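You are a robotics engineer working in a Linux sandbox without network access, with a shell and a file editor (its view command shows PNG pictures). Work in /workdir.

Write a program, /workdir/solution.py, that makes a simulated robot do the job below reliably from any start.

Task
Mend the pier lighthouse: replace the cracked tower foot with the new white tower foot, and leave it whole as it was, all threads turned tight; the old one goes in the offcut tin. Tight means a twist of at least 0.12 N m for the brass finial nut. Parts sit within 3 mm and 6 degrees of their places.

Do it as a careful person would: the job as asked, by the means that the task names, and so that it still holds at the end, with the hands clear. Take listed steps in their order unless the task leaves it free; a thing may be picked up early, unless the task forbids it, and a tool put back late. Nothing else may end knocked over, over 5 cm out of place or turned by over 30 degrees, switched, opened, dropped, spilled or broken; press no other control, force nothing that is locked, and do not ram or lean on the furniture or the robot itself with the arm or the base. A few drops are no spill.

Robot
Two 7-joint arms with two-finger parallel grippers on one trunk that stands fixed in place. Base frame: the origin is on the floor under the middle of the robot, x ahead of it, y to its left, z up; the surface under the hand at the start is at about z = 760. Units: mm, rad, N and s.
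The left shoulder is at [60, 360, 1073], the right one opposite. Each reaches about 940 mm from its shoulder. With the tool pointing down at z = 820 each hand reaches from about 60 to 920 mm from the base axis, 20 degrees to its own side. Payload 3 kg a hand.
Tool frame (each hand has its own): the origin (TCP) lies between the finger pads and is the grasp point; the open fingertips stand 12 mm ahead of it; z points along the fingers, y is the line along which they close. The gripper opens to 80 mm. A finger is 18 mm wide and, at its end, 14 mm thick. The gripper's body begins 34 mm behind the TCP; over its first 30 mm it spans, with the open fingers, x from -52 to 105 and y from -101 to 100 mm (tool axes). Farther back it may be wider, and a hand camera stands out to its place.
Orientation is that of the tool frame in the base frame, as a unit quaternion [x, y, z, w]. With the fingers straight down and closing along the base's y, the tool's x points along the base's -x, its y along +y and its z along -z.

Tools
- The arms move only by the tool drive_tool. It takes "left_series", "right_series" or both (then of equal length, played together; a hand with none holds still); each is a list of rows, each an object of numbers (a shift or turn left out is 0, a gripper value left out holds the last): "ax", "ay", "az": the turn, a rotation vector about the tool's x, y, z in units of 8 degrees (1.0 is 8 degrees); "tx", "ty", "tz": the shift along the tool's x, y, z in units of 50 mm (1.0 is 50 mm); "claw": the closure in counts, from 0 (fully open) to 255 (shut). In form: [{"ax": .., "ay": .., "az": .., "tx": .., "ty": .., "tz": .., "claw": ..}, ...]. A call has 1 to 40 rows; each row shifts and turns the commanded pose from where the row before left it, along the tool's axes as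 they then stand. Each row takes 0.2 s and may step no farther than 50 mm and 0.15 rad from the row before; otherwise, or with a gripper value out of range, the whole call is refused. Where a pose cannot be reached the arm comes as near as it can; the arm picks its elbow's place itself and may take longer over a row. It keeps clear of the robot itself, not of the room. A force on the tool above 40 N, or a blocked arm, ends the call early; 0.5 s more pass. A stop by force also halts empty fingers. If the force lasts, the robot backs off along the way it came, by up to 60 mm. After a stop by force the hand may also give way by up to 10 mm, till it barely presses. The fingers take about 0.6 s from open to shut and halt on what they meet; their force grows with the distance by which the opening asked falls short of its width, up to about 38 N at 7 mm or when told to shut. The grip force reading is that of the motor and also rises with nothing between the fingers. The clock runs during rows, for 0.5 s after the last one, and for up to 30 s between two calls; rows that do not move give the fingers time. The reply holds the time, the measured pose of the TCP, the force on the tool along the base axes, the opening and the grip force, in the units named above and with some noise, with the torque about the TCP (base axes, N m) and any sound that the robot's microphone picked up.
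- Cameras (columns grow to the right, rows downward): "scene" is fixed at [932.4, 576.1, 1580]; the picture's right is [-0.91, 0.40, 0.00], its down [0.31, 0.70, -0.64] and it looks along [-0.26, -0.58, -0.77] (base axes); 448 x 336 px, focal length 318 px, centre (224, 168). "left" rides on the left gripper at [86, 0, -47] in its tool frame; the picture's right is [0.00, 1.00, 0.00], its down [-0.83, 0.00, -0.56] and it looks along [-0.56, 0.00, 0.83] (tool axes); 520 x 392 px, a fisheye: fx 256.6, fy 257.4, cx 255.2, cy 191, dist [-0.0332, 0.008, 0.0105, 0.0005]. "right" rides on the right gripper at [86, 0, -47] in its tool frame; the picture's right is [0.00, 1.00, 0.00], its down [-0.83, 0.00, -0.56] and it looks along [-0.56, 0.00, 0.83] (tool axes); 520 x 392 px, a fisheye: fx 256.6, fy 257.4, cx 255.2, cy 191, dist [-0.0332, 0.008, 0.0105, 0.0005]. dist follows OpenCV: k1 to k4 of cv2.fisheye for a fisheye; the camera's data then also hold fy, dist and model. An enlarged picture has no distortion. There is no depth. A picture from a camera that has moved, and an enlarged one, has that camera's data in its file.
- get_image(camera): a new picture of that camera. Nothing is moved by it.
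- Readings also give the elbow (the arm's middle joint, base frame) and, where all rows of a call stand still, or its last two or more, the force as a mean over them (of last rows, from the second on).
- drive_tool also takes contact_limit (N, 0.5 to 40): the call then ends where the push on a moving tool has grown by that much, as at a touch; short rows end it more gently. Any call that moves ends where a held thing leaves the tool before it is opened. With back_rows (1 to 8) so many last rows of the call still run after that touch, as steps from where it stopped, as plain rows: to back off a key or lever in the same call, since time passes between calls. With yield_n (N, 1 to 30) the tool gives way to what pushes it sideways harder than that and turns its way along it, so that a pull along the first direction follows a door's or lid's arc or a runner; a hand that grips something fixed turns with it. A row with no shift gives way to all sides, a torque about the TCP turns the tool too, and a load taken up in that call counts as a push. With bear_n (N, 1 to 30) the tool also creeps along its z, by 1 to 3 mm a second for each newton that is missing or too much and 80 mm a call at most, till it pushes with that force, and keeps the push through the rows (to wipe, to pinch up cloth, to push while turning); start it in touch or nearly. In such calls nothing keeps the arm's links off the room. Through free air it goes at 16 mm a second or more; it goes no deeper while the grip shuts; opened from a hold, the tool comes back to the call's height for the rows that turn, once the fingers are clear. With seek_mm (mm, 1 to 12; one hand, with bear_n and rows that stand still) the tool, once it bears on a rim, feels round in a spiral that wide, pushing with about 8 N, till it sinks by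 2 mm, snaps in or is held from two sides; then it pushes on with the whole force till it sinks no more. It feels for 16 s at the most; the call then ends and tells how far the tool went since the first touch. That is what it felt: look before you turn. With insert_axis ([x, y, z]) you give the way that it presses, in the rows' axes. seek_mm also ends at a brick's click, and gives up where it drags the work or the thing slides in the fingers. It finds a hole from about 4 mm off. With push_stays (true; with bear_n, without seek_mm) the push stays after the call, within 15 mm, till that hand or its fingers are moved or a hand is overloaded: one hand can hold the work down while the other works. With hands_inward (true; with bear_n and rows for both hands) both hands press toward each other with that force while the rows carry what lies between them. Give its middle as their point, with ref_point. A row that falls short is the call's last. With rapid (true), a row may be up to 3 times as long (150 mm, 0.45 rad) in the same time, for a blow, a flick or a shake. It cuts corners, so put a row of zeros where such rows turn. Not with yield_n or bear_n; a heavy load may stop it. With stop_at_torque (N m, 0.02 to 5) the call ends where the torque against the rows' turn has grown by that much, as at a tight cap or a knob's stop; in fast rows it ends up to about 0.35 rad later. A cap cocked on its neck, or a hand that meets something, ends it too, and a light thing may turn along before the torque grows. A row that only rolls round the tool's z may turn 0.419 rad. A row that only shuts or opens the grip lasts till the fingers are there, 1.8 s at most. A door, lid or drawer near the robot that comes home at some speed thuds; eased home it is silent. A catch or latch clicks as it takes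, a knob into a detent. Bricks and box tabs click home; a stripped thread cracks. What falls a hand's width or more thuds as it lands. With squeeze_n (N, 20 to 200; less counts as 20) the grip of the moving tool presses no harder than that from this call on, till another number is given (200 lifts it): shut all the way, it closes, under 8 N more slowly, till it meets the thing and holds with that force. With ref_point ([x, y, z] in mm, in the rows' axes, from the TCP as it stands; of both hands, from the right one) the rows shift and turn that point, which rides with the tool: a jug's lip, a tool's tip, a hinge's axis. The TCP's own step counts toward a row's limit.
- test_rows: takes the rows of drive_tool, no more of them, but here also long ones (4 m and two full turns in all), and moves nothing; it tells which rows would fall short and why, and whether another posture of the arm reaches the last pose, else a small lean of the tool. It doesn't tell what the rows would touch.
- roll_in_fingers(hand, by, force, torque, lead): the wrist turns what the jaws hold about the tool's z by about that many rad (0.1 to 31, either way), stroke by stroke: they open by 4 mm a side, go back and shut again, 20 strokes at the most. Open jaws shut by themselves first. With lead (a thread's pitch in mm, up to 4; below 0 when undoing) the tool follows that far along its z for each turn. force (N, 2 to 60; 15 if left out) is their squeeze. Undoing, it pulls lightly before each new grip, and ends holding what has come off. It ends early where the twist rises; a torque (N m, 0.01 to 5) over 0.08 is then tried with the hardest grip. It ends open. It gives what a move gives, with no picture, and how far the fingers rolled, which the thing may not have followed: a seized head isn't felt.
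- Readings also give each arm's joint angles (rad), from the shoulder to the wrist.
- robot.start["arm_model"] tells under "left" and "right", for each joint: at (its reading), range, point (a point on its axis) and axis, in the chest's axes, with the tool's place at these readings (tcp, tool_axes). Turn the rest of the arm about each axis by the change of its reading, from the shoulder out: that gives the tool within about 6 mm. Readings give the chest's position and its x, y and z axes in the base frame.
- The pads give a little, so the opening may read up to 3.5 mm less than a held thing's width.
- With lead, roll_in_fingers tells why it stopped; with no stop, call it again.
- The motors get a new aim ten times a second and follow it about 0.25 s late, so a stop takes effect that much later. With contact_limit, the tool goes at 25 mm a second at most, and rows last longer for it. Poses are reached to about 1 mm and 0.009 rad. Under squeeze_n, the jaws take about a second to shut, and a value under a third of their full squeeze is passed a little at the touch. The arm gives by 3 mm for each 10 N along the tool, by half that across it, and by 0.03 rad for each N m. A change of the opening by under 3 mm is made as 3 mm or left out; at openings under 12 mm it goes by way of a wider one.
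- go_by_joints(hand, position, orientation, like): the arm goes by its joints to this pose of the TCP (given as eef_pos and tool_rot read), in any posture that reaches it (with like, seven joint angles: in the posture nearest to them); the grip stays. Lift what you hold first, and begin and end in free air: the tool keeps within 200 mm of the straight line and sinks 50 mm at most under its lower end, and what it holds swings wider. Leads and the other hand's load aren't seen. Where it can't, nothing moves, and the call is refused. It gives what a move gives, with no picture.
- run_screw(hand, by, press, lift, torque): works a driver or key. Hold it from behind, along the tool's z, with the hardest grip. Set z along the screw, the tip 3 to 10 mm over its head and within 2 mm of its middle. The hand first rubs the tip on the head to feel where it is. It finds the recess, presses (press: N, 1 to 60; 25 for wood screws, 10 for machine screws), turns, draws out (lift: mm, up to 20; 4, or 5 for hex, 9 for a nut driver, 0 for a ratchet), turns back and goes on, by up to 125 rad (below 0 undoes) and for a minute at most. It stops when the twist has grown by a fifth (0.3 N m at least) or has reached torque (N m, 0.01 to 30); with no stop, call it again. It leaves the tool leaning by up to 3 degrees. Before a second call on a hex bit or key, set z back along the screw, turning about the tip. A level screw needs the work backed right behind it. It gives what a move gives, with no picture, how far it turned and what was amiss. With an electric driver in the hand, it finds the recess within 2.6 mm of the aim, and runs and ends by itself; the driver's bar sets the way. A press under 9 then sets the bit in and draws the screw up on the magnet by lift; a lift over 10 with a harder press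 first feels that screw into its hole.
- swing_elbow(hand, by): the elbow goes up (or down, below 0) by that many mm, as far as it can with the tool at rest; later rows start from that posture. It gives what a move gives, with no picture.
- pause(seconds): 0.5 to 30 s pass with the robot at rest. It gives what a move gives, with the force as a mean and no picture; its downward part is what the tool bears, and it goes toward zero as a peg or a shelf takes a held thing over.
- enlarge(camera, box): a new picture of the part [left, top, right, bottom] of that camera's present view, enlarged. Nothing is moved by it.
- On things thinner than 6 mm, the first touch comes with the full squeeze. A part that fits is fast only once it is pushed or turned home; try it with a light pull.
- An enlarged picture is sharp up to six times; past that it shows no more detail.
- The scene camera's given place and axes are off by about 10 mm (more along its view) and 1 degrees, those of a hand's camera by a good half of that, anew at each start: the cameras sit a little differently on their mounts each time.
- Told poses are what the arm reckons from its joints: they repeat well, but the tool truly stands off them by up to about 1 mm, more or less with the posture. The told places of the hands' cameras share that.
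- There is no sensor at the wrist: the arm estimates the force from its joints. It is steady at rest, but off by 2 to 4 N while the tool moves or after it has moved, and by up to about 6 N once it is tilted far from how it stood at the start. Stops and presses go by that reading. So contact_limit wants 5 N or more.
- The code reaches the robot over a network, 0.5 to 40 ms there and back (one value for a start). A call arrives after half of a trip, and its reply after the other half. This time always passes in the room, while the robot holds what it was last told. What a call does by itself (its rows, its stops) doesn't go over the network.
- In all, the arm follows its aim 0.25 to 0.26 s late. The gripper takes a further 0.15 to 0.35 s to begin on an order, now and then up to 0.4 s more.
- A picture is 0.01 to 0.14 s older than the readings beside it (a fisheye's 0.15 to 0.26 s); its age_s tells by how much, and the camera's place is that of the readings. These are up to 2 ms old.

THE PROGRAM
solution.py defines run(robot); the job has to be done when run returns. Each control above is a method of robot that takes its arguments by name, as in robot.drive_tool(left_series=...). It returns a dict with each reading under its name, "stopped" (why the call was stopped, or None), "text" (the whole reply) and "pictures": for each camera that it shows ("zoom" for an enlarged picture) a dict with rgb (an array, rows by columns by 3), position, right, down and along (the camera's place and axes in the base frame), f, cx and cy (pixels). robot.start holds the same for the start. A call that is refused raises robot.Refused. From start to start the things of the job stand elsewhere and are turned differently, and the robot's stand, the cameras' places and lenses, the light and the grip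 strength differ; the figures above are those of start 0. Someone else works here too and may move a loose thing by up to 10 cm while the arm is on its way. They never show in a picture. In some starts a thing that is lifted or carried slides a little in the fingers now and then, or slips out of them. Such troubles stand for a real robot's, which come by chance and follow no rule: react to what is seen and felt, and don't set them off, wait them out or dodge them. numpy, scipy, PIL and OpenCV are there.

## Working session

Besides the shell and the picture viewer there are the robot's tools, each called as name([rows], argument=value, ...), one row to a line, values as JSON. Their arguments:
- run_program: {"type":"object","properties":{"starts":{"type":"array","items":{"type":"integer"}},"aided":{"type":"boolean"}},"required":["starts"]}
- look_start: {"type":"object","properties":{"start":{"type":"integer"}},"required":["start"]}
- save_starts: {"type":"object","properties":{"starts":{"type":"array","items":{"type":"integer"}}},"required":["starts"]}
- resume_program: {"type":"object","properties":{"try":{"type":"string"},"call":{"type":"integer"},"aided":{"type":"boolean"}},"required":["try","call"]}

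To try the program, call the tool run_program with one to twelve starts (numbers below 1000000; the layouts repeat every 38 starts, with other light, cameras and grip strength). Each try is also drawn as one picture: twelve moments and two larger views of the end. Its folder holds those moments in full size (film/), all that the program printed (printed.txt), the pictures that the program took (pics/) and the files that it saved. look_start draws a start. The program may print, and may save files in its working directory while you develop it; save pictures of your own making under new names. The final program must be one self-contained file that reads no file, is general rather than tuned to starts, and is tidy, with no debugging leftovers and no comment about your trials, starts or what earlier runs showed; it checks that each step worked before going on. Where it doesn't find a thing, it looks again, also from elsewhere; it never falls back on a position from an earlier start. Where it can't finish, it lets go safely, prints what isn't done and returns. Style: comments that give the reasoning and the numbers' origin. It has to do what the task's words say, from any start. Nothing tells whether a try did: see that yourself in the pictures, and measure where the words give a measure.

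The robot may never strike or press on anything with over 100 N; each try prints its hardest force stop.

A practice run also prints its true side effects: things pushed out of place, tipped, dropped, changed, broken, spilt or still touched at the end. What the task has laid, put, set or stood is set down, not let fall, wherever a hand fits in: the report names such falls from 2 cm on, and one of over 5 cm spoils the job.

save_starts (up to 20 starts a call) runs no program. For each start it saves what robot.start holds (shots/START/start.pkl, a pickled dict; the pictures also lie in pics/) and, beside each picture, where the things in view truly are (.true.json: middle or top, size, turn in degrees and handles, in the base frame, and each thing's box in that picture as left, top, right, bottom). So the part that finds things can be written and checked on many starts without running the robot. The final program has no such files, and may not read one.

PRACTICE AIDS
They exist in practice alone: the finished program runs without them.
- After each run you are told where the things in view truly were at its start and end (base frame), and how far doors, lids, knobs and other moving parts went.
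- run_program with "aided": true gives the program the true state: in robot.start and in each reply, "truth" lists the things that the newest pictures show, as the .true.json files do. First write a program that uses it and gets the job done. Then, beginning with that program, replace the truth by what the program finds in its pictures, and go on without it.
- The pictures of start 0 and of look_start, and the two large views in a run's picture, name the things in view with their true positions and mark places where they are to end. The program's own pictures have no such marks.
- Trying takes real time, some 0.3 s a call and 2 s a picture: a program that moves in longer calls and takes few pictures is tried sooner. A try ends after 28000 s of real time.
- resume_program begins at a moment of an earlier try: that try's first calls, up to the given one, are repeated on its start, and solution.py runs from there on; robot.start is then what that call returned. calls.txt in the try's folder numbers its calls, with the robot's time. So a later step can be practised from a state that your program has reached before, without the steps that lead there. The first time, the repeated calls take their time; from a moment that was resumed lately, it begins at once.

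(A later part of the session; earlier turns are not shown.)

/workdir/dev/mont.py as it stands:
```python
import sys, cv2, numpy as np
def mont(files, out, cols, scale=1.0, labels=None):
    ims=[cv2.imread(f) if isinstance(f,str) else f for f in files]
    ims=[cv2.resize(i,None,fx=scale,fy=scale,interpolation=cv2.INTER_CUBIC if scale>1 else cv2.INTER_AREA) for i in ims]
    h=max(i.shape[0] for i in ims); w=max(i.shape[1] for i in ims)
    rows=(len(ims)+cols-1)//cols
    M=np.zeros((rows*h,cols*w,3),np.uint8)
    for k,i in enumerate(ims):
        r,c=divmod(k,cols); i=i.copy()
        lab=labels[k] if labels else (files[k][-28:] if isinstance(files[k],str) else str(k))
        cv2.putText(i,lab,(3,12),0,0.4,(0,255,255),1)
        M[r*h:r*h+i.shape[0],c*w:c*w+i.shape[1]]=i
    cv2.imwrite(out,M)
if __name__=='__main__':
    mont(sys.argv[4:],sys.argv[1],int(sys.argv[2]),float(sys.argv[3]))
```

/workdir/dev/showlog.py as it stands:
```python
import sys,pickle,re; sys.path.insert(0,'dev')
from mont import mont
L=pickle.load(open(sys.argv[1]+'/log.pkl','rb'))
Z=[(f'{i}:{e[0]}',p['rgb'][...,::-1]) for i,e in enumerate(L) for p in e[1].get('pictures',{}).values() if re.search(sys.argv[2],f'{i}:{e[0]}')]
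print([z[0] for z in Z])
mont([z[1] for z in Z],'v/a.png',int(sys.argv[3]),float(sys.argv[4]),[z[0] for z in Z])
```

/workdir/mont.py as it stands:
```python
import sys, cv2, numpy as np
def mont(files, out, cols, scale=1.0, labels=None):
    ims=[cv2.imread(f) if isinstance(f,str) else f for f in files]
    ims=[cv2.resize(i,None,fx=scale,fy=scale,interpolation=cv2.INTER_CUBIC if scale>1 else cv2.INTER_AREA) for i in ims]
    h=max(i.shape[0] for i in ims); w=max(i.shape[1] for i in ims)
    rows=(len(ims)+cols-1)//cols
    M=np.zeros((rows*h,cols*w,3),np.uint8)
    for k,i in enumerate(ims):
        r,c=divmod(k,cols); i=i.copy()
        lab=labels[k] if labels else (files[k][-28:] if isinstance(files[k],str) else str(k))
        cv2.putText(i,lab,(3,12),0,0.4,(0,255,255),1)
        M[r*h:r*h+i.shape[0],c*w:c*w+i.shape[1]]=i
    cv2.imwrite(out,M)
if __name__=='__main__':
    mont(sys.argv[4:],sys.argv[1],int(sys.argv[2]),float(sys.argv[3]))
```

run_program(starts=[2,3,5,7,13,15], aided=true)

```text
start 2: the program ran to its end; ended at 93 s after 89 calls; force stops 0; side effects: none; picture: runs/012_start2/film.png
truly, at the start (base frame, mm): model pier middle [436.0, -154.0, 832.0], turned -92.0 degrees; white tower foot middle [509.0, -12.0, 778.0], turned -89.0 degrees; red tower top middle [436.0, -154.0, 833.0], turned -92.0 degrees; black gallery middle [436.0, -154.0, 856.0], turned -92.0 degrees; yellow lantern middle [436.0, -154.0, 869.0], turned -92.0 degrees; green roof middle [436.0, -154.0, 888.0], turned -92.0 degrees; brass finial nut middle [436.0, -154.0, 906.0], turned -92.0 degrees; cracked tower foot middle [436.0, -154.0, 800.0], turned -92.0 degrees; offcut tin top [600.0, -560.0, 761.0], turned -90.0 degrees; cork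 sanding block middle [540.0, -400.0, 772.0], turned -82.0 degrees; tiny jet middle [540.0, -228.0, 764.0], turned -90.0 degrees; spare runner middle [540.0, -230.0, 762.0], turned -90.0 degrees; frigate hull middle [530.0, 190.0, 769.0], turned -93.0 degrees; middle table drawer middle [417.0, -30.0, 654.0], slid to 0.0 (shut 0.0, open 310.0); destroyer hull middle [600.0, 200.0, 769.0], turned -78.0 degrees; dusting brush middle [515.0, -570.0, 776.0], turned -87.0 degrees
truly, at the end (base frame, mm): model pier middle [437.0, -154.0, 832.0], turned -93.0 degrees; white tower foot middle [509.0, -12.0, 778.0], turned -89.0 degrees; red tower top middle [437.0, -154.0, 833.0], turned -93.0 degrees; black gallery middle [437.0, -154.0, 856.0], turned -93.0 degrees; yellow lantern middle [437.0, -154.0, 869.0], turned -93.0 degrees; green roof middle [437.0, -154.0, 888.0], turned -93.0 degrees; brass finial nut middle [437.0, -154.0, 906.0], turned -122.0 degrees; cracked tower foot middle [437.0, -154.0, 800.0], turned -93.0 degrees; offcut tin top [600.0, -560.0, 761.0], turned -90.0 degrees; tiny jet middle [540.0, -228.0, 764.0], turned -90.0 degrees; spare runner middle [540.0, -230.0, 762.0], turned -90.0 degrees; cork sanding block middle [540.0, -400.0, 772.0], turned -82.0 degrees; middle table drawer middle [417.0, -30.0, 654.0], slid to 0.0 (shut 0.0, open 310.0); blue detail brush middle [555.0, 419.0, 763.0], turned -93.0 degrees; red paint brush middle [595.0, 429.0, 763.0], turned -86.0 degrees; frigate hull middle [530.0, 190.0, 769.0], turned -93.0 degrees
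truly, parts that move: middle table drawer slides from 0 (shut) to 310 (open) mm: 0 at the start, 0 to 0 on the way, 0 at the end; kitchen scale tare button slides from 0 (shut) to 2 (open) mm: -0 at the start, -0 to -0 on the way, -0 at the end
 -0.06, 0.43] {'stopped': None}
Tz 0.292+-0.014[0.33, 0.3, 0.29, 0.25]
t nut 896.0 y-121 pier [437.0, -154.0, 832.0] y-93 87.0 [437.2, -153.8, 909.3] -0.141 18.9 [-1.5, -1.2, 10.0] [0.32, -0.16, 0.02] {'stopped': None}
Tz 0.000+-0.004[0.01, 0.0, 0.0, -0.01]
claw 128 [ 436.  -154.5  904.9] gap 39.8 0.1 F [-0.7, -1.7, 1.0] None t 92.1
move right [ 436.  -154.5  954.9] err [ 0.2 -0.2  0.8]  F [-2.7, -0.7, -0.6] T [0.18, -0.34, 0.09] gap 39.8 t 93.0
nut 896.0 y-122 pier [437.0, -154.0, 832.0] y-93

start 3: the program ran to its end; ended at 91 s after 51 calls; force stops 0; side effects: none; picture: runs/012_start3/film.png
truly, at the start (base frame, mm): model pier middle [473.0, -147.0, 832.0], turned -67.0 degrees; white tower foot middle [561.0, -113.0, 778.0], turned -100.0 degrees; red tower top middle [473.0, -147.0, 833.0], turned -67.0 degrees; black gallery middle [473.0, -147.0, 856.0], turned -67.0 degrees; yellow lantern middle [473.0, -147.0, 869.0], turned -67.0 degrees; green roof middle [473.0, -147.0, 888.0], turned -67.0 degrees; brass finial nut middle [473.0, -147.0, 906.0], turned -67.0 degrees; cracked tower foot middle [473.0, -147.0, 800.0], turned -67.0 degrees; offcut tin top [600.0, -660.0, 761.0], turned -90.0 degrees; frigate hull middle [530.0, 90.0, 769.0], turned -93.0 degrees; destroyer hull middle [600.0, 100.0, 769.0], turned -78.0 degrees; tug hull middle [685.0, 100.0, 770.0], turned -85.0 degrees; cork sanding block middle [540.0, -500.0, 772.0], turned -82.0 degrees; tiny jet middle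 [540.0, -328.0, 764.0], turned -90.0 degrees; spare runner middle [540.0, -330.0, 762.0], turned -90.0 degrees; dusting brush middle [515.0, -670.0, 776.0], turned -87.0 degrees
truly, at the end (base frame, mm): model pier middle [476.0, -146.0, 832.0], turned -66.0 degrees; white tower foot middle [561.0, -113.0, 778.0], turned -100.0 degrees; red tower top middle [476.0, -146.0, 833.0], turned -67.0 degrees; black gallery middle [476.0, -146.0, 856.0], turned -67.0 degrees; yellow lantern middle [476.0, -146.0, 869.0], turned -68.0 degrees; green roof middle [476.0, -146.0, 888.0], turned -68.0 degrees; brass finial nut middle [476.0, -146.0, 906.0], turned -113.0 degrees; cracked tower foot middle [476.0, -146.0, 800.0], turned -66.0 degrees; offcut tin top [600.0, -660.0, 761.0], turned -90.0 degrees; tiny jet middle [540.0, -328.0, 764.0], turned -90.0 degrees; spare runner middle [540.0, -330.0, 762.0], turned -90.0 degrees; frigate hull middle [530.0, 90.0, 769.0], turned -93.0 degrees; middle table drawer middle [417.0, -130.0, 654.0], slid to 0.0 (shut 0.0, open 310.0); destroyer hull middle [600.0, 100.0, 769.0], turned -78.0 degrees; tug hull middle [685.0, 100.0, 770.0], turned -85.0 degrees; blue detail brush middle [555.0, 319.0, 763.0], turned -93.0 degrees
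truly, parts that move: kitchen scale tare button slides from 0 (shut) to 2 (open) mm: -0 at the start, -0 to -0 on the way, -0 at the end; middle table drawer slides from 0 (shut) to 310 (open) mm: 0 at the start, 0 to 0 on the way, 0 at the end
.695 18.9 [-1.7, -0.5, 9.3] [0.28, -0.03, 0.22] {'stopped': None}
tight 0.4 nut 896.0 y-113 pier [476.0, -146.0, 832.0] y-66 84.6 [475.9, -145.8, 906.8] -0.106 19.2 [-3.0, 0.2, 10.8] [0.25, -0.16, 0.14] {'stopped': None}
Tz 0.130+-0.004[0.14, 0.13, 0.12, 0.13]
claw 128 [ 475.6 -146.7  902.9] gap 39.9 0.0 F [1.1, -0.6, -0.2] None t 89.8
move right [ 475.6 -146.7  952.9] err [ 0.2  0.7 -0.9]  F [0.3, -1.5, 0.2] T [0.32, -0.1, 0.06] gap 39.9 t 90.7
nut 896.0 y-113 pier [476.0, -146.0, 832.0] y-66

start 5: the program ran to its end; ended at 66 s after 45 calls; force stops 0; side effects: none; picture: runs/012_start5/film.png
truly, at the start (base frame, mm): model pier middle [410.0, -58.0, 832.0], turned -126.0 degrees; white tower foot middle [521.0, 49.0, 778.0], turned -103.0 degrees; red tower top middle [410.0, -58.0, 833.0], turned -126.0 degrees; black gallery middle [410.0, -58.0, 856.0], turned -126.0 degrees; yellow lantern middle [410.0, -58.0, 869.0], turned -126.0 degrees; green roof middle [410.0, -58.0, 888.0], turned -126.0 degrees; brass finial nut middle [410.0, -58.0, 906.0], turned -126.0 degrees; cracked tower foot middle [410.0, -58.0, 800.0], turned -126.0 degrees; offcut tin top [600.0, -560.0, 761.0], turned -90.0 degrees; cork sanding block middle [540.0, -400.0, 772.0], turned -82.0 degrees; frigate hull middle [530.0, 190.0, 769.0], turned -93.0 degrees; tiny jet middle [540.0, -228.0, 764.0], turned -90.0 degrees; spare runner middle [540.0, -230.0, 762.0], turned -90.0 degrees; destroyer hull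 middle [600.0, 200.0, 769.0], turned -78.0 degrees; dusting brush middle [515.0, -570.0, 776.0], turned -87.0 degrees; offcut tin middle [600.0, -560.0, 774.0], turned -96.0 degrees
truly, at the end (base frame, mm): model pier middle [412.0, -58.0, 832.0], turned -125.0 degrees; white tower foot middle [521.0, 49.0, 778.0], turned -103.0 degrees; red tower top middle [412.0, -58.0, 833.0], turned -125.0 degrees; black gallery middle [412.0, -58.0, 856.0], turned -125.0 degrees; yellow lantern middle [412.0, -58.0, 869.0], turned -125.0 degrees; green roof middle [412.0, -58.0, 888.0], turned -125.0 degrees; brass finial nut middle [412.0, -58.0, 906.0], turned -139.0 degrees; cracked tower foot middle [412.0, -58.0, 800.0], turned -125.0 degrees; offcut tin top [600.0, -560.0, 761.0], turned -90.0 degrees; tiny jet middle [540.0, -228.0, 764.0], turned -90.0 degrees; spare runner middle [540.0, -230.0, 762.0], turned -90.0 degrees; frigate hull middle [530.0, 190.0, 769.0], turned -93.0 degrees; blue detail brush middle [555.0, 419.0, 763.0], turned -93.0 degrees; destroyer hull middle [600.0, 200.0, 769.0], turned -78.0 degrees; red paint brush middle [595.0, 429.0, 763.0], turned -86.0 degrees; cork sanding block middle [540.0, -400.0, 772.0], turned -82.0 degrees
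truly, parts that move: kitchen scale tare button slides from 0 (shut) to 2 (open) mm: -0 at the start, -0 to -0 on the way, -0 at the end; middle table drawer slides from 0 (shut) to 310 (open) mm: 0 at the start, 0 to 0 on the way, 0 at the end
.0, -58.0, 832.0] y-125 60.2 [410.3, -57.6, 909.3] 0.948 19.1 [0.1, 0.4, 0.3] [-0.24, 0.08, 0.06] {'stopped': 'stopped in row 10 (right hand): the torque grew by the amount asked; the commanded pose is now the measured one'}
Tz 0.055+-0.002[0.05, 0.05, 0.06, 0.06]
claw 128 [410.4 -57.6 909.4] gap 40.0 0.0 F [-0.1, 0.2, 0.3] None t 65.4
move right [410.4 -57.6 959.4] err [-0.1  0.2  0.7]  F [-0.4, 0.5, 0.0] T [-0.22, -0.18, -0.15] gap 40.0 t 66.3
nut 896.0 y-139 pier [412.0, -58.0, 832.0] y-125

start 7: the program ran to its end; ended at 47 s after 19 calls; force stops 0; side effects: none; picture: runs/012_start7/film.png
truly, at the start (base frame, mm): model pier middle [440.0, -113.0, 832.0], turned -79.0 degrees; white tower foot middle [498.0, 31.0, 778.0], turned -86.0 degrees; red tower top middle [440.0, -113.0, 833.0], turned -79.0 degrees; black gallery middle [440.0, -113.0, 856.0], turned -79.0 degrees; yellow lantern middle [440.0, -113.0, 869.0], turned -79.0 degrees; green roof middle [440.0, -113.0, 888.0], turned -79.0 degrees; brass finial nut middle [440.0, -113.0, 906.0], turned -79.0 degrees; cracked tower foot middle [440.0, -113.0, 800.0], turned -79.0 degrees; offcut tin top [600.0, -560.0, 761.0], turned -90.0 degrees; cork sanding block middle [540.0, -400.0, 772.0], turned -82.0 degrees; frigate hull middle [530.0, 190.0, 769.0], turned -93.0 degrees; destroyer hull middle [600.0, 200.0, 769.0], turned -78.0 degrees
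truly, at the end (base frame, mm): model pier middle [438.0, -113.0, 832.0], turned -101.0 degrees; white tower foot middle [498.0, 31.0, 778.0], turned -86.0 degrees; red tower top middle [438.0, -113.0, 833.0], turned -101.0 degrees; black gallery middle [438.0, -113.0, 856.0], turned -101.0 degrees; yellow lantern middle [438.0, -113.0, 869.0], turned -101.0 degrees; green roof middle [438.0, -113.0, 888.0], turned -101.0 degrees; brass finial nut middle [438.0, -113.0, 906.0], turned -122.0 degrees; cracked tower foot middle [438.0, -113.0, 800.0], turned -101.0 degrees; offcut tin top [600.0, -560.0, 761.0], turned -90.0 degrees; tiny jet middle [540.0, -228.0, 764.0], turned -90.0 degrees; spare runner middle [540.0, -230.0, 762.0], turned -90.0 degrees; cork sanding block middle [540.0, -400.0, 772.0], turned -82.0 degrees; frigate hull middle [530.0, 190.0, 769.0], turned -93.0 degrees; blue detail brush middle [555.0, 419.0, 763.0], turned -93.0 degrees; red paint brush middle [595.0, 429.0, 763.0], turned -86.0 degrees; destroyer hull middle [600.0, 200.0, 769.0], turned -78.0 degrees
truly, parts that move: kitchen scale tare button slides from 0 (shut) to 2 (open) mm: -0 at the start, -0 to -0 on the way, -0 at the end
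1.518 18.9 [-3.9, -2.5, 8.0] [0.13, 0.03, 0.0] {'stopped': None}
roll 0.25 nut 896.0 y-122 pier [438.0, -113.0, 832.0] y-101 44.9 [439.5, -113.4, 909.7] 0.482 30.4 [0.0, -1.0, 0.4] [0.14, 0.04, -0.02] {'stopped': None, 'fingers rolled': 2.007, 'strokes': 2}
claw 128 [ 439.5 -113.4  909.7] gap 40.2 0.1 F [0.0, -1.0, 0.5] None t 45.8
move right [ 439.5 -113.4  959.7] err [-0.9  0.5  0. ]  F [-0.4, -1.5, -1.3] T [0.09, -0.07, 0.02] gap 40.2 t 46.7
nut 896.0 y-122 pier [438.0, -113.0, 832.0] y-101

start 13: the program ran to its end; ended at 64 s after 50 calls; force stops 0; side effects: none; picture: runs/012_start13/film.png
truly, at the start (base frame, mm): model pier middle [479.0, -100.0, 832.0], turned -105.0 degrees; white tower foot middle [555.0, 43.0, 778.0], turned -68.0 degrees; red tower top middle [479.0, -100.0, 833.0], turned -105.0 degrees; black gallery middle [479.0, -100.0, 856.0], turned -105.0 degrees; yellow lantern middle [479.0, -100.0, 869.0], turned -105.0 degrees; green roof middle [479.0, -100.0, 888.0], turned -105.0 degrees; brass finial nut middle [479.0, -100.0, 906.0], turned -105.0 degrees; cracked tower foot middle [479.0, -100.0, 800.0], turned -105.0 degrees; offcut tin top [600.0, -560.0, 761.0], turned -90.0 degrees; cork sanding block middle [540.0, -400.0, 772.0], turned -82.0 degrees; dusting brush middle [515.0, -570.0, 776.0], turned -87.0 degrees; offcut tin middle [600.0, -560.0, 774.0], turned -96.0 degrees; frigate hull middle [530.0, 190.0, 769.0], turned -93.0 degrees; destroyer hull middle [600.0, 200.0, 769.0], turned -78.0 degrees; tiny jet middle [540.0, -228.0, 764.0], turned -90.0 degrees; spare runner middle [540.0, -230.0, 762.0], turned -90.0 degrees
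truly, at the end (base frame, mm): model pier middle [479.0, -99.0, 832.0], turned -108.0 degrees; white tower foot middle [555.0, 43.0, 778.0], turned -68.0 degrees; red tower top middle [479.0, -99.0, 833.0], turned -108.0 degrees; black gallery middle [479.0, -99.0, 856.0], turned -108.0 degrees; yellow lantern middle [479.0, -99.0, 869.0], turned -108.0 degrees; green roof middle [479.0, -99.0, 888.0], turned -108.0 degrees; brass finial nut middle [479.0, -99.0, 906.0], turned -149.0 degrees; cracked tower foot middle [479.0, -99.0, 800.0], turned -108.0 degrees; offcut tin top [600.0, -560.0, 761.0], turned -90.0 degrees; tiny jet middle [540.0, -228.0, 764.0], turned -90.0 degrees; spare runner middle [540.0, -230.0, 762.0], turned -90.0 degrees; middle table drawer middle [417.0, -30.0, 654.0], slid to 0.0 (shut 0.0, open 310.0); frigate hull middle [530.0, 190.0, 769.0], turned -93.0 degrees; cork sanding block middle [540.0, -400.0, 772.0], turned -82.0 degrees; destroyer hull middle [600.0, 200.0, 769.0], turned -78.0 degrees; blue detail brush middle [555.0, 419.0, 763.0], turned -93.0 degrees
truly, parts that move: kitchen scale tare button slides from 0 (shut) to 2 (open) mm: -0 at the start, -0 to -0 on the way, -0 at the end; middle table drawer slides from 0 (shut) to 310 (open) mm: 0 at the start, 0 to 0 on the way, 0 at the end
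.017+-0.010[0.07, 0.01, 0.0, 0.01, 0.02, -0.01]
turn 20 nut 896.0 y-149 pier [479.0, -100.0, 832.0] y-108 55.8 [481.8, -100.9, 906.9] 1.035 19.0 [0.4, -5.8, 19.3] [-0.51, 0.12, -0.03] {'stopped': None}
Tz -0.047+-0.006[-0.05, -0.02, -0.06, -0.04, -0.05, -0.06]
claw 128 [ 479.9 -100.3  897.8] gap 40.0 0.1 F [0.4, 1.0, -1.0] None t 62.9
move right [ 479.9 -100.3  947.8] err [-0.5  0.4 -0.4]  F [2.3, 0.6, -1.0] T [-0.05, 0.3, -0.05] gap 40.0 t 63.8
nut 896.0 y-149 pier [479.0, -99.0, 832.0] y-108

start 15: the program ran to its end; ended at 75 s after 45 calls; force stops 0; side effects: none; picture: runs/012_start15/film.png
truly, at the start (base frame, mm): model pier middle [457.0, -146.0, 832.0], turned -92.0 degrees; white tower foot middle [511.0, 24.0, 778.0], turned -77.0 degrees; red tower top middle [457.0, -146.0, 833.0], turned -92.0 degrees; black gallery middle [457.0, -146.0, 856.0], turned -92.0 degrees; yellow lantern middle [457.0, -146.0, 869.0], turned -92.0 degrees; green roof middle [457.0, -146.0, 888.0], turned -92.0 degrees; brass finial nut middle [457.0, -146.0, 906.0], turned -92.0 degrees; cracked tower foot middle [457.0, -146.0, 800.0], turned -92.0 degrees; offcut tin top [600.0, -560.0, 761.0], turned -90.0 degrees; cork sanding block middle [540.0, -400.0, 772.0], turned -82.0 degrees; dusting brush middle [515.0, -570.0, 776.0], turned -87.0 degrees; offcut tin middle [600.0, -560.0, 774.0], turned -96.0 degrees; destroyer hull middle [600.0, 200.0, 769.0], turned -78.0 degrees; frigate hull middle [530.0, 190.0, 769.0], turned -93.0 degrees; tug hull middle [685.0, 200.0, 770.0], turned -85.0 degrees; tiny jet middle [540.0, -228.0, 764.0], turned -90.0 degrees
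truly, at the end (base frame, mm): model pier middle [459.0, -145.0, 832.0], turned -92.0 degrees; white tower foot middle [511.0, 24.0, 778.0], turned -77.0 degrees; red tower top middle [459.0, -145.0, 833.0], turned -92.0 degrees; black gallery middle [459.0, -145.0, 856.0], turned -92.0 degrees; yellow lantern middle [459.0, -145.0, 869.0], turned -92.0 degrees; green roof middle [459.0, -145.0, 888.0], turned -92.0 degrees; brass finial nut middle [459.0, -145.0, 906.0], turned -55.0 degrees; cracked tower foot middle [459.0, -145.0, 800.0], turned -92.0 degrees; offcut tin top [600.0, -560.0, 761.0], turned -90.0 degrees; tiny jet middle [540.0, -228.0, 764.0], turned -90.0 degrees; spare runner middle [540.0, -230.0, 762.0], turned -90.0 degrees; middle table drawer middle [417.0, -30.0, 654.0], slid to 0.0 (shut 0.0, open 310.0); cork sanding block middle [540.0, -400.0, 772.0], turned -82.0 degrees; blue detail brush middle [555.0, 419.0, 763.0], turned -93.0 degrees; frigate hull middle [530.0, 190.0, 769.0], turned -93.0 degrees; red paint brush middle [595.0, 429.0, 763.0], turned -86.0 degrees
truly, parts that move: kitchen scale tare button slides from 0 (shut) to 2 (open) mm: -0 at the start, -0 to -0 on the way, -0 at the end; middle table drawer slides from 0 (shut) to 310 (open) mm: 0 at the start, 0 to 0 on the way, 0 at the end
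7 at its end (1 is at the shoulder); short by 0.0 mm and 0.105 rad)'}
tight 0.2 nut 896.0 y-55 pier [459.0, -145.0, 832.0] y-92 68.5 [459.0, -144.7, 908.3] 0.154 18.9 [-0.2, -2.3, 7.3] [-0.15, -0.02, 0.0] {'stopped': None}
Tz 0.033+-0.002[0.03, 0.03, 0.04, 0.03]
claw 128 [ 458.  -144.   905.4] gap 39.8 0.1 F [-0.3, -0.2, 0.9] None t 73.8
move right [ 458.  -144.   955.4] err [ 0.  -0.2  0.4]  F [0.9, 0.0, 0.3] T [-0.03, 0.1, 0.05] gap 39.8 t 74.7
nut 896.0 y-55 pier [459.0, -145.0, 832.0] y-92
```

```bash
cd /workdir && for s in 2 3 5 7 13 15; do grep -v '^$' runs/012_start$s/printed.txt | grep -v '^move' | sed -e "s/{'stopped': None}//" -e 's/nut 896.0//' -e 's/\.0,/,/g' -e 's/, 83[0-9].0//' | cut -c1-200; done
```

```text
A
{'stopped': None, 'text': 'every row is in reach', 'every row is in reach': '', 'truth': [{'name': 'model pier', 'centre': [436, -154], 'size': [130, 64, 145.0], 'yaw': -92, 'tilt': 0, 'foot_top_z': [
free Tz 0.060+-0.000[0.06, 0.06, 0.06, 0.06, 0.06, 0.06]
grip  y-92 pier [436, -154] y-92 16.1 [436.1, -154.5, 911.0] -0.951 19.1 [-2.6, -2.4, -0.3] [0.21, -0.32, 0.13] 
loosen  y-64 pier [436, -154] y-92 18.2 [436.3, -154.5, 911.3] -1.44 19.1 [-4.6, -3, 10.9] [0.27, -0.28, 0.07] 
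Tz 0.075+-0.002[0.07, 0.08, 0.08, 0.07, 0.08, 0.07]
back  y-84 pier [436, -154] y-92 25.6 [436.4, -154.4, 911.3] -1.093 19.1 [-3.4, -4.5, 10.4] [0.02, -0.39, 0.08] 
Tz 0.053+-0.004[0.07, 0.06, 0.05, 0.05, 0.05, 0.04]
t  y-88 pier [436, -154] y-92 32.5 [436.5, -154.2, 911.3] -1.018 19.1 [-1.2, -1.9, 9.8] [0.31, -0.01, 0.13] 
Tz 0.092+-0.002[0.1, 0.09, 0.09, 0.09]
t  y-92 pier [436, -154] y-92 37.4 [436.4, -154.1, 911.2] -0.937 19.1 [-2.5, -1.4, 9.3] [0.22, -0.12, 0.0] 
Tz -0.055+-0.006[-0.04, -0.05, -0.07, -0.06]
t  y-95 pier [436, -154] y-92 42.4 [436.5, -154.1, 911.1] -0.862 19.1 [-2.9, -0.7, 12.2] [0.02, -0.2, 0.11] 
Tz 0.017+-0.004[0.01, 0.02, 0.03, 0.01]
t  y-99 pier [437, -154] y-92 47.3 [436.5, -154.1, 911.0] -0.782 19.1 [-0.8, 0.3, 9.5] [0.08, 0.15, 0.22] 
Tz 0.128+-0.047[0.29, 0.09, 0.08, 0.05]
t  y-102 pier [437, -154] y-92 52.3 [436.6, -154.1, 910.8] -0.702 19.1 [-1.5, -0.6, 11.7] [0.21, -0.03, 0.17] 
Tz 0.152+-0.005[0.17, 0.15, 0.15, 0.14]
t  y-105 pier [437, -154] y-92 57.2 [436.5, -154.2, 910.4] -0.62 19.1 [-2.3, 1.9, 8.4] [-0.02, -0.19, 0.03] 
Tz -0.033+-0.004[-0.02, -0.04, -0.03, -0.04]
t  y-108 pier [437, -154] y-92 62.2 [436.6, -154.2, 910.2] -0.534 18.9 [-0.8, -1.3, 7.6] [0.24, -0.06, 0.2] 
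Tz 0.100+-0.005[0.11, 0.09, 0.11, 0.09]
t  y-112 pier [437, -154] y-92 67.2 [436.7, -154.2, 910.0] -0.457 18.9 [-1.9, -1.5, 12.4] [0.14, -0.22, -0.11] 
Tz -0.180+-0.009[-0.15, -0.18, -0.19, -0.2]
t  y-115 pier [437, -154] y-92 72.1 [436.7, -154.2, 910.0] -0.382 18.9 [-0.4, -1.3, 9.2] [0.16, 0.08, 0.16] 
Tz 0.062+-0.012[0.1, 0.07, 0.04, 0.04]
t  y-119 pier [437, -154] y-93 77.1 [436.7, -154.1, 909.9] -0.302 18.9 [-1.5, -3, 9.8] [0.37, -0.19, 0.21] 
Tz 0.142+-0.020[0.2, 0.16, 0.1, 0.11]
t  y-121 pier [437, -154] y-93 82.0 [437, -153.9, 909.6] -0.227 18.9 [-1, -1.6, 8.5] [0.33, -0.06, 0.43] 
Tz 0.292+-0.014[0.33, 0.3, 0.29, 0.25]
t  y-121 pier [437, -154] y-93 87.0 [437.2, -153.8, 909.3] -0.141 18.9 [-1.5, -1.2, 10.0] [0.32, -0.16, 0.02] 
Tz 0.000+-0.004[0.01, 0, 0, -0.01]
claw 128 [ 436.  -154.5  904.9] gap 39.8 0.1 F [-0.7, -1.7, 1.0] None t 92.1
 y-122 pier [437, -154] y-93
B
{'stopped': None, 'text': 'every row is in reach', 'every row is in reach': '', 'truth': [{'name': 'model pier', 'centre': [473, -147], 'size': [130, 64, 145.0], 'yaw': -67, 'tilt': 0, 'foot_top_z': [
free Tz 0.277+-0.002[0.28, 0.27, 0.28, 0.28, 0.28, 0.27]
grip  y-67 pier [473, -147] y-67 16.5 [473.3, -147, 910.9] -0.942 19.2 [1, -0.2, 0.4] [0.15, -0.22, 0.21] 
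loosen  y-21 pier [473, -147] y-67 19.2 [473.6, -147.1, 911.2] -1.747 19.2 [-3.2, -1.3, 8.6] [-0.07, -0.04, 0.17] 
tight 0.1  y-52 pier [474, -147] y-67 23.2 [473.7, -147, 910.7] -1.18 19.2 [-1.3, -0.2, 0.8] [0.02, -0.18, 0.29] {'stopped': 'stopped in row 12 (right hand): the torque grew by the amount asked; the c
Tz 0.290+-0.000[0.29, 0.29, 0.29, 0.29]
loosen  y-7 pier [474, -147] y-67 30.0 [474.4, -146.4, 910.5] -1.972 19.2 [-4, -1.6, 6.4] [0.2, -0.19, 0.17] 
tight 0.15  y-27 pier [474, -147] y-66 32.2 [474.5, -146.6, 910.0] -1.602 19.2 [0.4, -0.7, 0.3] [0.04, 0.08, 0.25] {'stopped': 'stopped in row 9 (right hand): the torque grew by the amount asked; the 
Tz 0.242+-0.007[0.26, 0.25, 0.24, 0.22]
loosen  y18 pier [475, -146] y-66 39.0 [474.8, -146.5, 909.7] -2.405 19.2 [-3.7, 0.7, 9.0] [-0.33, -0.03, 0.07] 
tight 0.2  y5 pier [475, -146] y-66 41.1 [475, -146.5, 909.5] -2.157 19.2 [-2.2, -0.1, 1.0] [-0.05, -0.2, 0.2] {'stopped': 'stopped in row 6 (right hand): the torque grew by the amount asked; the comm
Tz 0.190+-0.004[0.19, 0.19, 0.2, 0.18]
loosen  y50 pier [475, -146] y-66 47.8 [475.2, -146, 909.5] -2.955 19.2 [-2.2, -2.9, 10.4] [0.47, -0.06, -0.04] 
tight 0.25  y-21 pier [475, -146] y-66 56.9 [475.4, -146.3, 908.3] -1.696 19.2 [1, -0.5, 1.8] [-0.09, 0.14, 0.14] {'stopped': 'stopped in row 26 (right hand): the torque grew by the amount asked; the 
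Tz 0.148+-0.002[0.14, 0.15, 0.15, 0.15]
loosen  y24 pier [475, -146] y-66 63.6 [475.8, -146, 908.2] -2.492 19.2 [-3.4, 0.6, 9.9] [-0.03, 0.1, 0.2] 
tight 0.3  y-65 pier [476, -146] y-66 71.0 [476.2, -145.9, 907.8] -0.899 19.2 [-4.4, 0.1, 10.8] [-0.02, -0.09, 0.16] 
Tz 0.135+-0.008[0.14, 0.15, 0.14, 0.11]
loosen  y-23 pier [476, -146] y-66 77.7 [476.2, -145.9, 907.1] -1.695 18.9 [-1.7, -0.5, 9.3] [0.28, -0.03, 0.22] 
tight 0.4  y-113 pier [476, -146] y-66 84.6 [475.9, -145.8, 906.8] -0.106 19.2 [-3, 0.2, 10.8] [0.25, -0.16, 0.14] 
Tz 0.130+-0.004[0.14, 0.13, 0.12, 0.13]
claw 128 [ 475.6 -146.7  902.9] gap 39.9 0.0 F [1.1, -0.6, -0.2] None t 89.8
 y-113 pier [476, -146] y-66
C
{'stopped': None, 'text': 'every row is in reach', 'every row is in reach': '', 'truth': [{'name': 'model pier', 'centre': [410, -58], 'size': [130, 64, 145.0], 'yaw': -126, 'tilt': 0, 'foot_top_z': [
free Tz -0.115+-0.002[-0.12, -0.12, -0.11, -0.12, -0.11, -0.11]
grip  y-126 pier [410, -58] y-126 16.4 [410, -57.3, 910.7] 0.564 19.1 [-0.2, 0.2, 0.1] [-0.07, 0.01, -0.15] 
loosen  y46 pier [411, -59] y-124 19.6 [409.2, -58.3, 911.0] -2.436 19.1 [-4.3, -2, 6.9] [-0.2, 0.03, -0.19] 
tight 0.05  y20 pier [411, -59] y-125 20.7 [409, -57.9, 910.8] -1.969 19.1 [-0.8, 0.3, 1.0] [0.09, -0.07, -0.14] {'stopped': 'stopped in row 3 (right hand): the torque grew by the amount asked; the co
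Tz -0.150+-0.000[-0.15, -0.15, -0.15, -0.15]
loosen  y116 pier [411, -58] y-125 27.2 [409.7, -59.1, 910.8] -3.651 19.1 [-4.2, -5.3, 8.8] [-0.03, -0.3, 0.0] {'stopped': None, 'right hand out of reach, approached as far as the arm can': 'row 8 (ro
tight 0.08  y-101 pier [412, -58] y-125 30.5 [411.1, -57.5, 910.6] 0.15 19.1 [-0.3, -1.7, 7.4] [-0.23, -0.17, -0.27] 
Tz -0.270+-0.005[-0.28, -0.28, -0.26, -0.26]
loosen  y71 pier [412, -58] y-125 37.8 [409.2, -58.4, 910.7] -2.859 19.1 [-3.9, -1.6, 7.7] [-0.08, -0.04, -0.27] 
tight 0.12  y22 pier [412, -58] y-125 39.3 [409.3, -57.5, 910.6] -2.002 19.1 [0.3, -0.2, 0.3] [-0.03, -0.27, -0.06] {'stopped': 'stopped in row 3 (right hand): the torque grew by the amount asked; the
Tz -0.083+-0.002[-0.08, -0.08, -0.09, -0.08]
loosen  y116 pier [412, -58] y-125 45.8 [410, -58.5, 910.7] -3.643 19.1 [-2.3, -5.1, 8.2] [0.05, 0, -0.12] {'stopped': None, 'right hand out of reach, approached as far as the arm can': 'row 8 (row 8:
tight 0.16  y-101 pier [412, -58] y-125 49.4 [411, -57.2, 909.8] 0.15 19.1 [1.1, -0.4, 9.7] [-0.41, -0.28, -0.18] 
Tz -0.160+-0.004[-0.16, -0.16, -0.15, -0.17]
loosen  y71 pier [412, -58] y-125 56.7 [409.4, -58, 910.0] -2.847 19.1 [-1.4, -1.9, 7.6] [-0.3, 0.04, -0.04] 
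tight 0.2  y-139 pier [412, -58] y-125 60.2 [410.3, -57.6, 909.3] 0.948 19.1 [0.1, 0.4, 0.3] [-0.24, 0.08, 0.06] {'stopped': 'stopped in row 10 (right hand): the torque grew by the amount asked; the c
Tz 0.055+-0.002[0.05, 0.05, 0.06, 0.06]
claw 128 [410.4 -57.6 909.4] gap 40.0 0.0 F [-0.1, 0.2, 0.3] None t 65.4
 y-139 pier [412, -58] y-125
D
{'stopped': None, 'text': 'every row is in reach', 'every row is in reach': '', 'truth': [{'name': 'model pier', 'centre': [440, -113], 'size': [130, 64, 145.0], 'yaw': -79, 'tilt': 0, 'foot_top_z': [
free Tz 0.130+-0.000[0.13, 0.13, 0.13, 0.13, 0.13, 0.13]
grip  y-79 pier [440, -113] y-79 15.1 [440, -113, 910.2] -0.963 18.9 [-1, -0.5, 0.1] [0.03, 0.21, 0.15] 
loosen  y-22 pier [440, -113] y-79 18.4 [440.3, -112.9, 910.4] -1.963 18.9 [-4.5, -3.9, 8.2] [0.26, -0.11, -0.06] 
roll 0.15  y-101 pier [440, -113] y-79 32.8 [440.2, -113, 910.1] -0.522 31.1 [-0.6, -3.4, 1.0] [0.29, -0.08, 0.15] {'stopped': 'the twist at the wrist rose to the torque asked for', 'fingers rolled': 
loosen  y-46 pier [440, -113] y-79 36.9 [440, -112.7, 910.1] -1.518 18.9 [-3.9, -2.5, 8.0] [0.13, 0.03, 0.0] 
roll 0.25  y-122 pier [438, -113] y-101 44.9 [439.5, -113.4, 909.7] 0.482 30.4 [0, -1, 0.4] [0.14, 0.04, -0.02] {'stopped': None, 'fingers rolled': 2.007, 'strokes': 2}
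claw 128 [ 439.5 -113.4  909.7] gap 40.2 0.1 F [0, -1, 0.5] None t 45.8
 y-122 pier [438, -113] y-101
E
{'stopped': None, 'text': 'every row is in reach', 'every row is in reach': '', 'truth': [{'name': 'model pier', 'centre': [479, -100], 'size': [130, 64, 145.0], 'yaw': -105, 'tilt': 0, 'foot_top_z': 
free Tz 0.032+-0.003[0.03, 0.02, 0.03, 0.04, 0.03, 0.04]
grip  y-105 pier [479, -100] y-105 17.5 [479.5, -99.9, 911.2] -0.939 18.9 [1.9, 1.9, -0.8] [-0.18, 0.09, 0.06] 
turn 1  y-126 pier [479, -100] y-107 20.2 [479.9, -99.9, 911.2] -0.545 19.0 [1, 1.4, -0.7] [-0.16, 0.16, -0.01] 
Tz -0.075+-0.007[-0.05, -0.08, -0.06, -0.07, -0.1, -0.09]
turn 5  y-135 pier [479, -100] y-108 29.1 [480.2, -99.7, 910.4] -0.147 19.2 [0.1, -1.5, 4.6] [0, 0.02, 0.15] 
Tz 0.107+-0.006[0.13, 0.12, 0.1, 0.1, 0.09, 0.1]
turn 10  y-136 pier [479, -100] y-108 38.0 [480.7, -100.1, 908.1] 0.243 18.9 [1.8, 1.4, 8.6] [-0.3, 0.03, 0.1] 
Tz 0.077+-0.003[0.09, 0.08, 0.07, 0.07, 0.08, 0.07]
turn 15  y-139 pier [479, -100] y-108 46.9 [481.3, -100.2, 907.0] 0.644 19.1 [2.6, -0.4, 15.4] [-0.37, 0.16, 0.13] 
Tz 0.017+-0.010[0.07, 0.01, 0, 0.01, 0.02, -0.01]
turn 20  y-149 pier [479, -100] y-108 55.8 [481.8, -100.9, 906.9] 1.035 19.0 [0.4, -5.8, 19.3] [-0.51, 0.12, -0.03] 
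Tz -0.047+-0.006[-0.05, -0.02, -0.06, -0.04, -0.05, -0.06]
claw 128 [ 479.9 -100.3  897.8] gap 40.0 0.1 F [0.4, 1, -1.0] None t 62.9
 y-149 pier [479, -99] y-108
F
{'stopped': None, 'text': 'every row is in reach', 'every row is in reach': '', 'truth': [{'name': 'model pier', 'centre': [457, -146], 'size': [130, 64, 145.0], 'yaw': -92, 'tilt': 0, 'foot_top_z': [
free Tz 0.028+-0.002[0.02, 0.03, 0.03, 0.03, 0.03, 0.03]
grip  y-92 pier [457, -146] y-92 15.7 [456.4, -145.8, 911.0] 0.552 19.1 [-0.2, 0.2, 0.9] [-0.15, 0.03, 0.02] 
loosen  y79 pier [457, -146] y-92 19.0 [458, -145.9, 911.3] -2.445 19.1 [-0.3, -2.8, 7.9] [-0.11, 0.02, 0.05] 
tight 0.05  y-72 pier [457, -145] y-92 22.4 [456.6, -145.7, 910.8] 0.204 19.1 [-0.7, -0.7, 0.3] [0.01, -0.05, 0.05] {'stopped': 'stopped in row 15 (right hand): the torque grew by the amount asked; th
Tz 0.020+-0.004[0.02, 0.02, 0.03, 0.01]
loosen  y99 pier [457, -145] y-92 29.8 [458.2, -145.4, 911.0] -2.786 19.1 [-0.6, -0.5, 9.3] [-0.09, 0, 0.09] 
tight 0.08  y-86 pier [457, -145] y-92 34.4 [457.4, -145.3, 909.9] 0.618 18.9 [-1.1, -0.4, 1.4] [-0.07, -0.05, 0.08] {'stopped': 'stopped in row 19 (right hand): the torque grew by the amount asked; t
Tz 0.028+-0.004[0.04, 0.02, 0.02, 0.03]
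loosen  y87 pier [458, -145] y-92 41.8 [457.4, -145.2, 910.1] -2.377 18.9 [-2, -0.6, 6.1] [0.02, 0.07, 0.04] 
tight 0.12  y-99 pier [458, -145] y-92 46.4 [457.8, -145.2, 909.4] 0.901 18.9 [-0.5, -0.9, 1.1] [-0.01, -0.15, 0.06] {'stopped': 'stopped in row 17 (right hand): the torque grew by the amount asked; t
Tz 0.057+-0.002[0.06, 0.06, 0.06, 0.05]
loosen  y73 pier [458, -145] y-92 53.8 [458.2, -144.8, 909.6] -2.093 18.9 [-2.8, -0.4, 7.8] [-0.27, 0.24, -0.09] 
tight 0.16  y-4 pier [458, -145] y-92 56.8 [458.1, -144.6, 909.2] -0.752 18.9 [0.1, 0.4, 0.4] [-0.04, -0.03, -0.02] {'stopped': 'stopped in row 8 (right hand): the torque grew by the amount asked; the
Tz -0.023+-0.002[-0.02, -0.02, -0.03, -0.02]
loosen  y162 pier [459, -145] y-92 64.1 [458.6, -145.1, 909.3] -3.649 18.9 [-3.9, -4.2, 8.1] [-0.01, 0.04, 0.05] {'stopped': None, 'right hand out of reach, approached as far as the arm can': 'row 11 
tight 0.2  y-55 pier [459, -145] y-92 68.5 [459, -144.7, 908.3] 0.154 18.9 [-0.2, -2.3, 7.3] [-0.15, -0.02, 0.0] 
Tz 0.033+-0.002[0.03, 0.03, 0.04, 0.03]
claw 128 [ 458.  -144.   905.4] gap 39.8 0.1 F [-0.3, -0.2, 0.9] None t 73.8
 y-55 pier [459, -145] y-92
```

```bash
cd /workdir && python3 dev/showlog.py runs/004_start2 'zoom' 5 0.6 && cp v/a.png v/b.png && python3 dev/showlog.py runs/007_start6 '.' 5 0.55
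```

```text
['4:zoom', '5:zoom', '6:zoom', '9:zoom', '12:zoom', '15:zoom', '20:zoom', '23:zoom', '26:zoom', '29:zoom']
['0:start', '0:start', '0:start', '3:img', '4:side', '6:img', '7:side', '10:img', '11:front', '13:img', '14:back', '16:img', '17:under']
```

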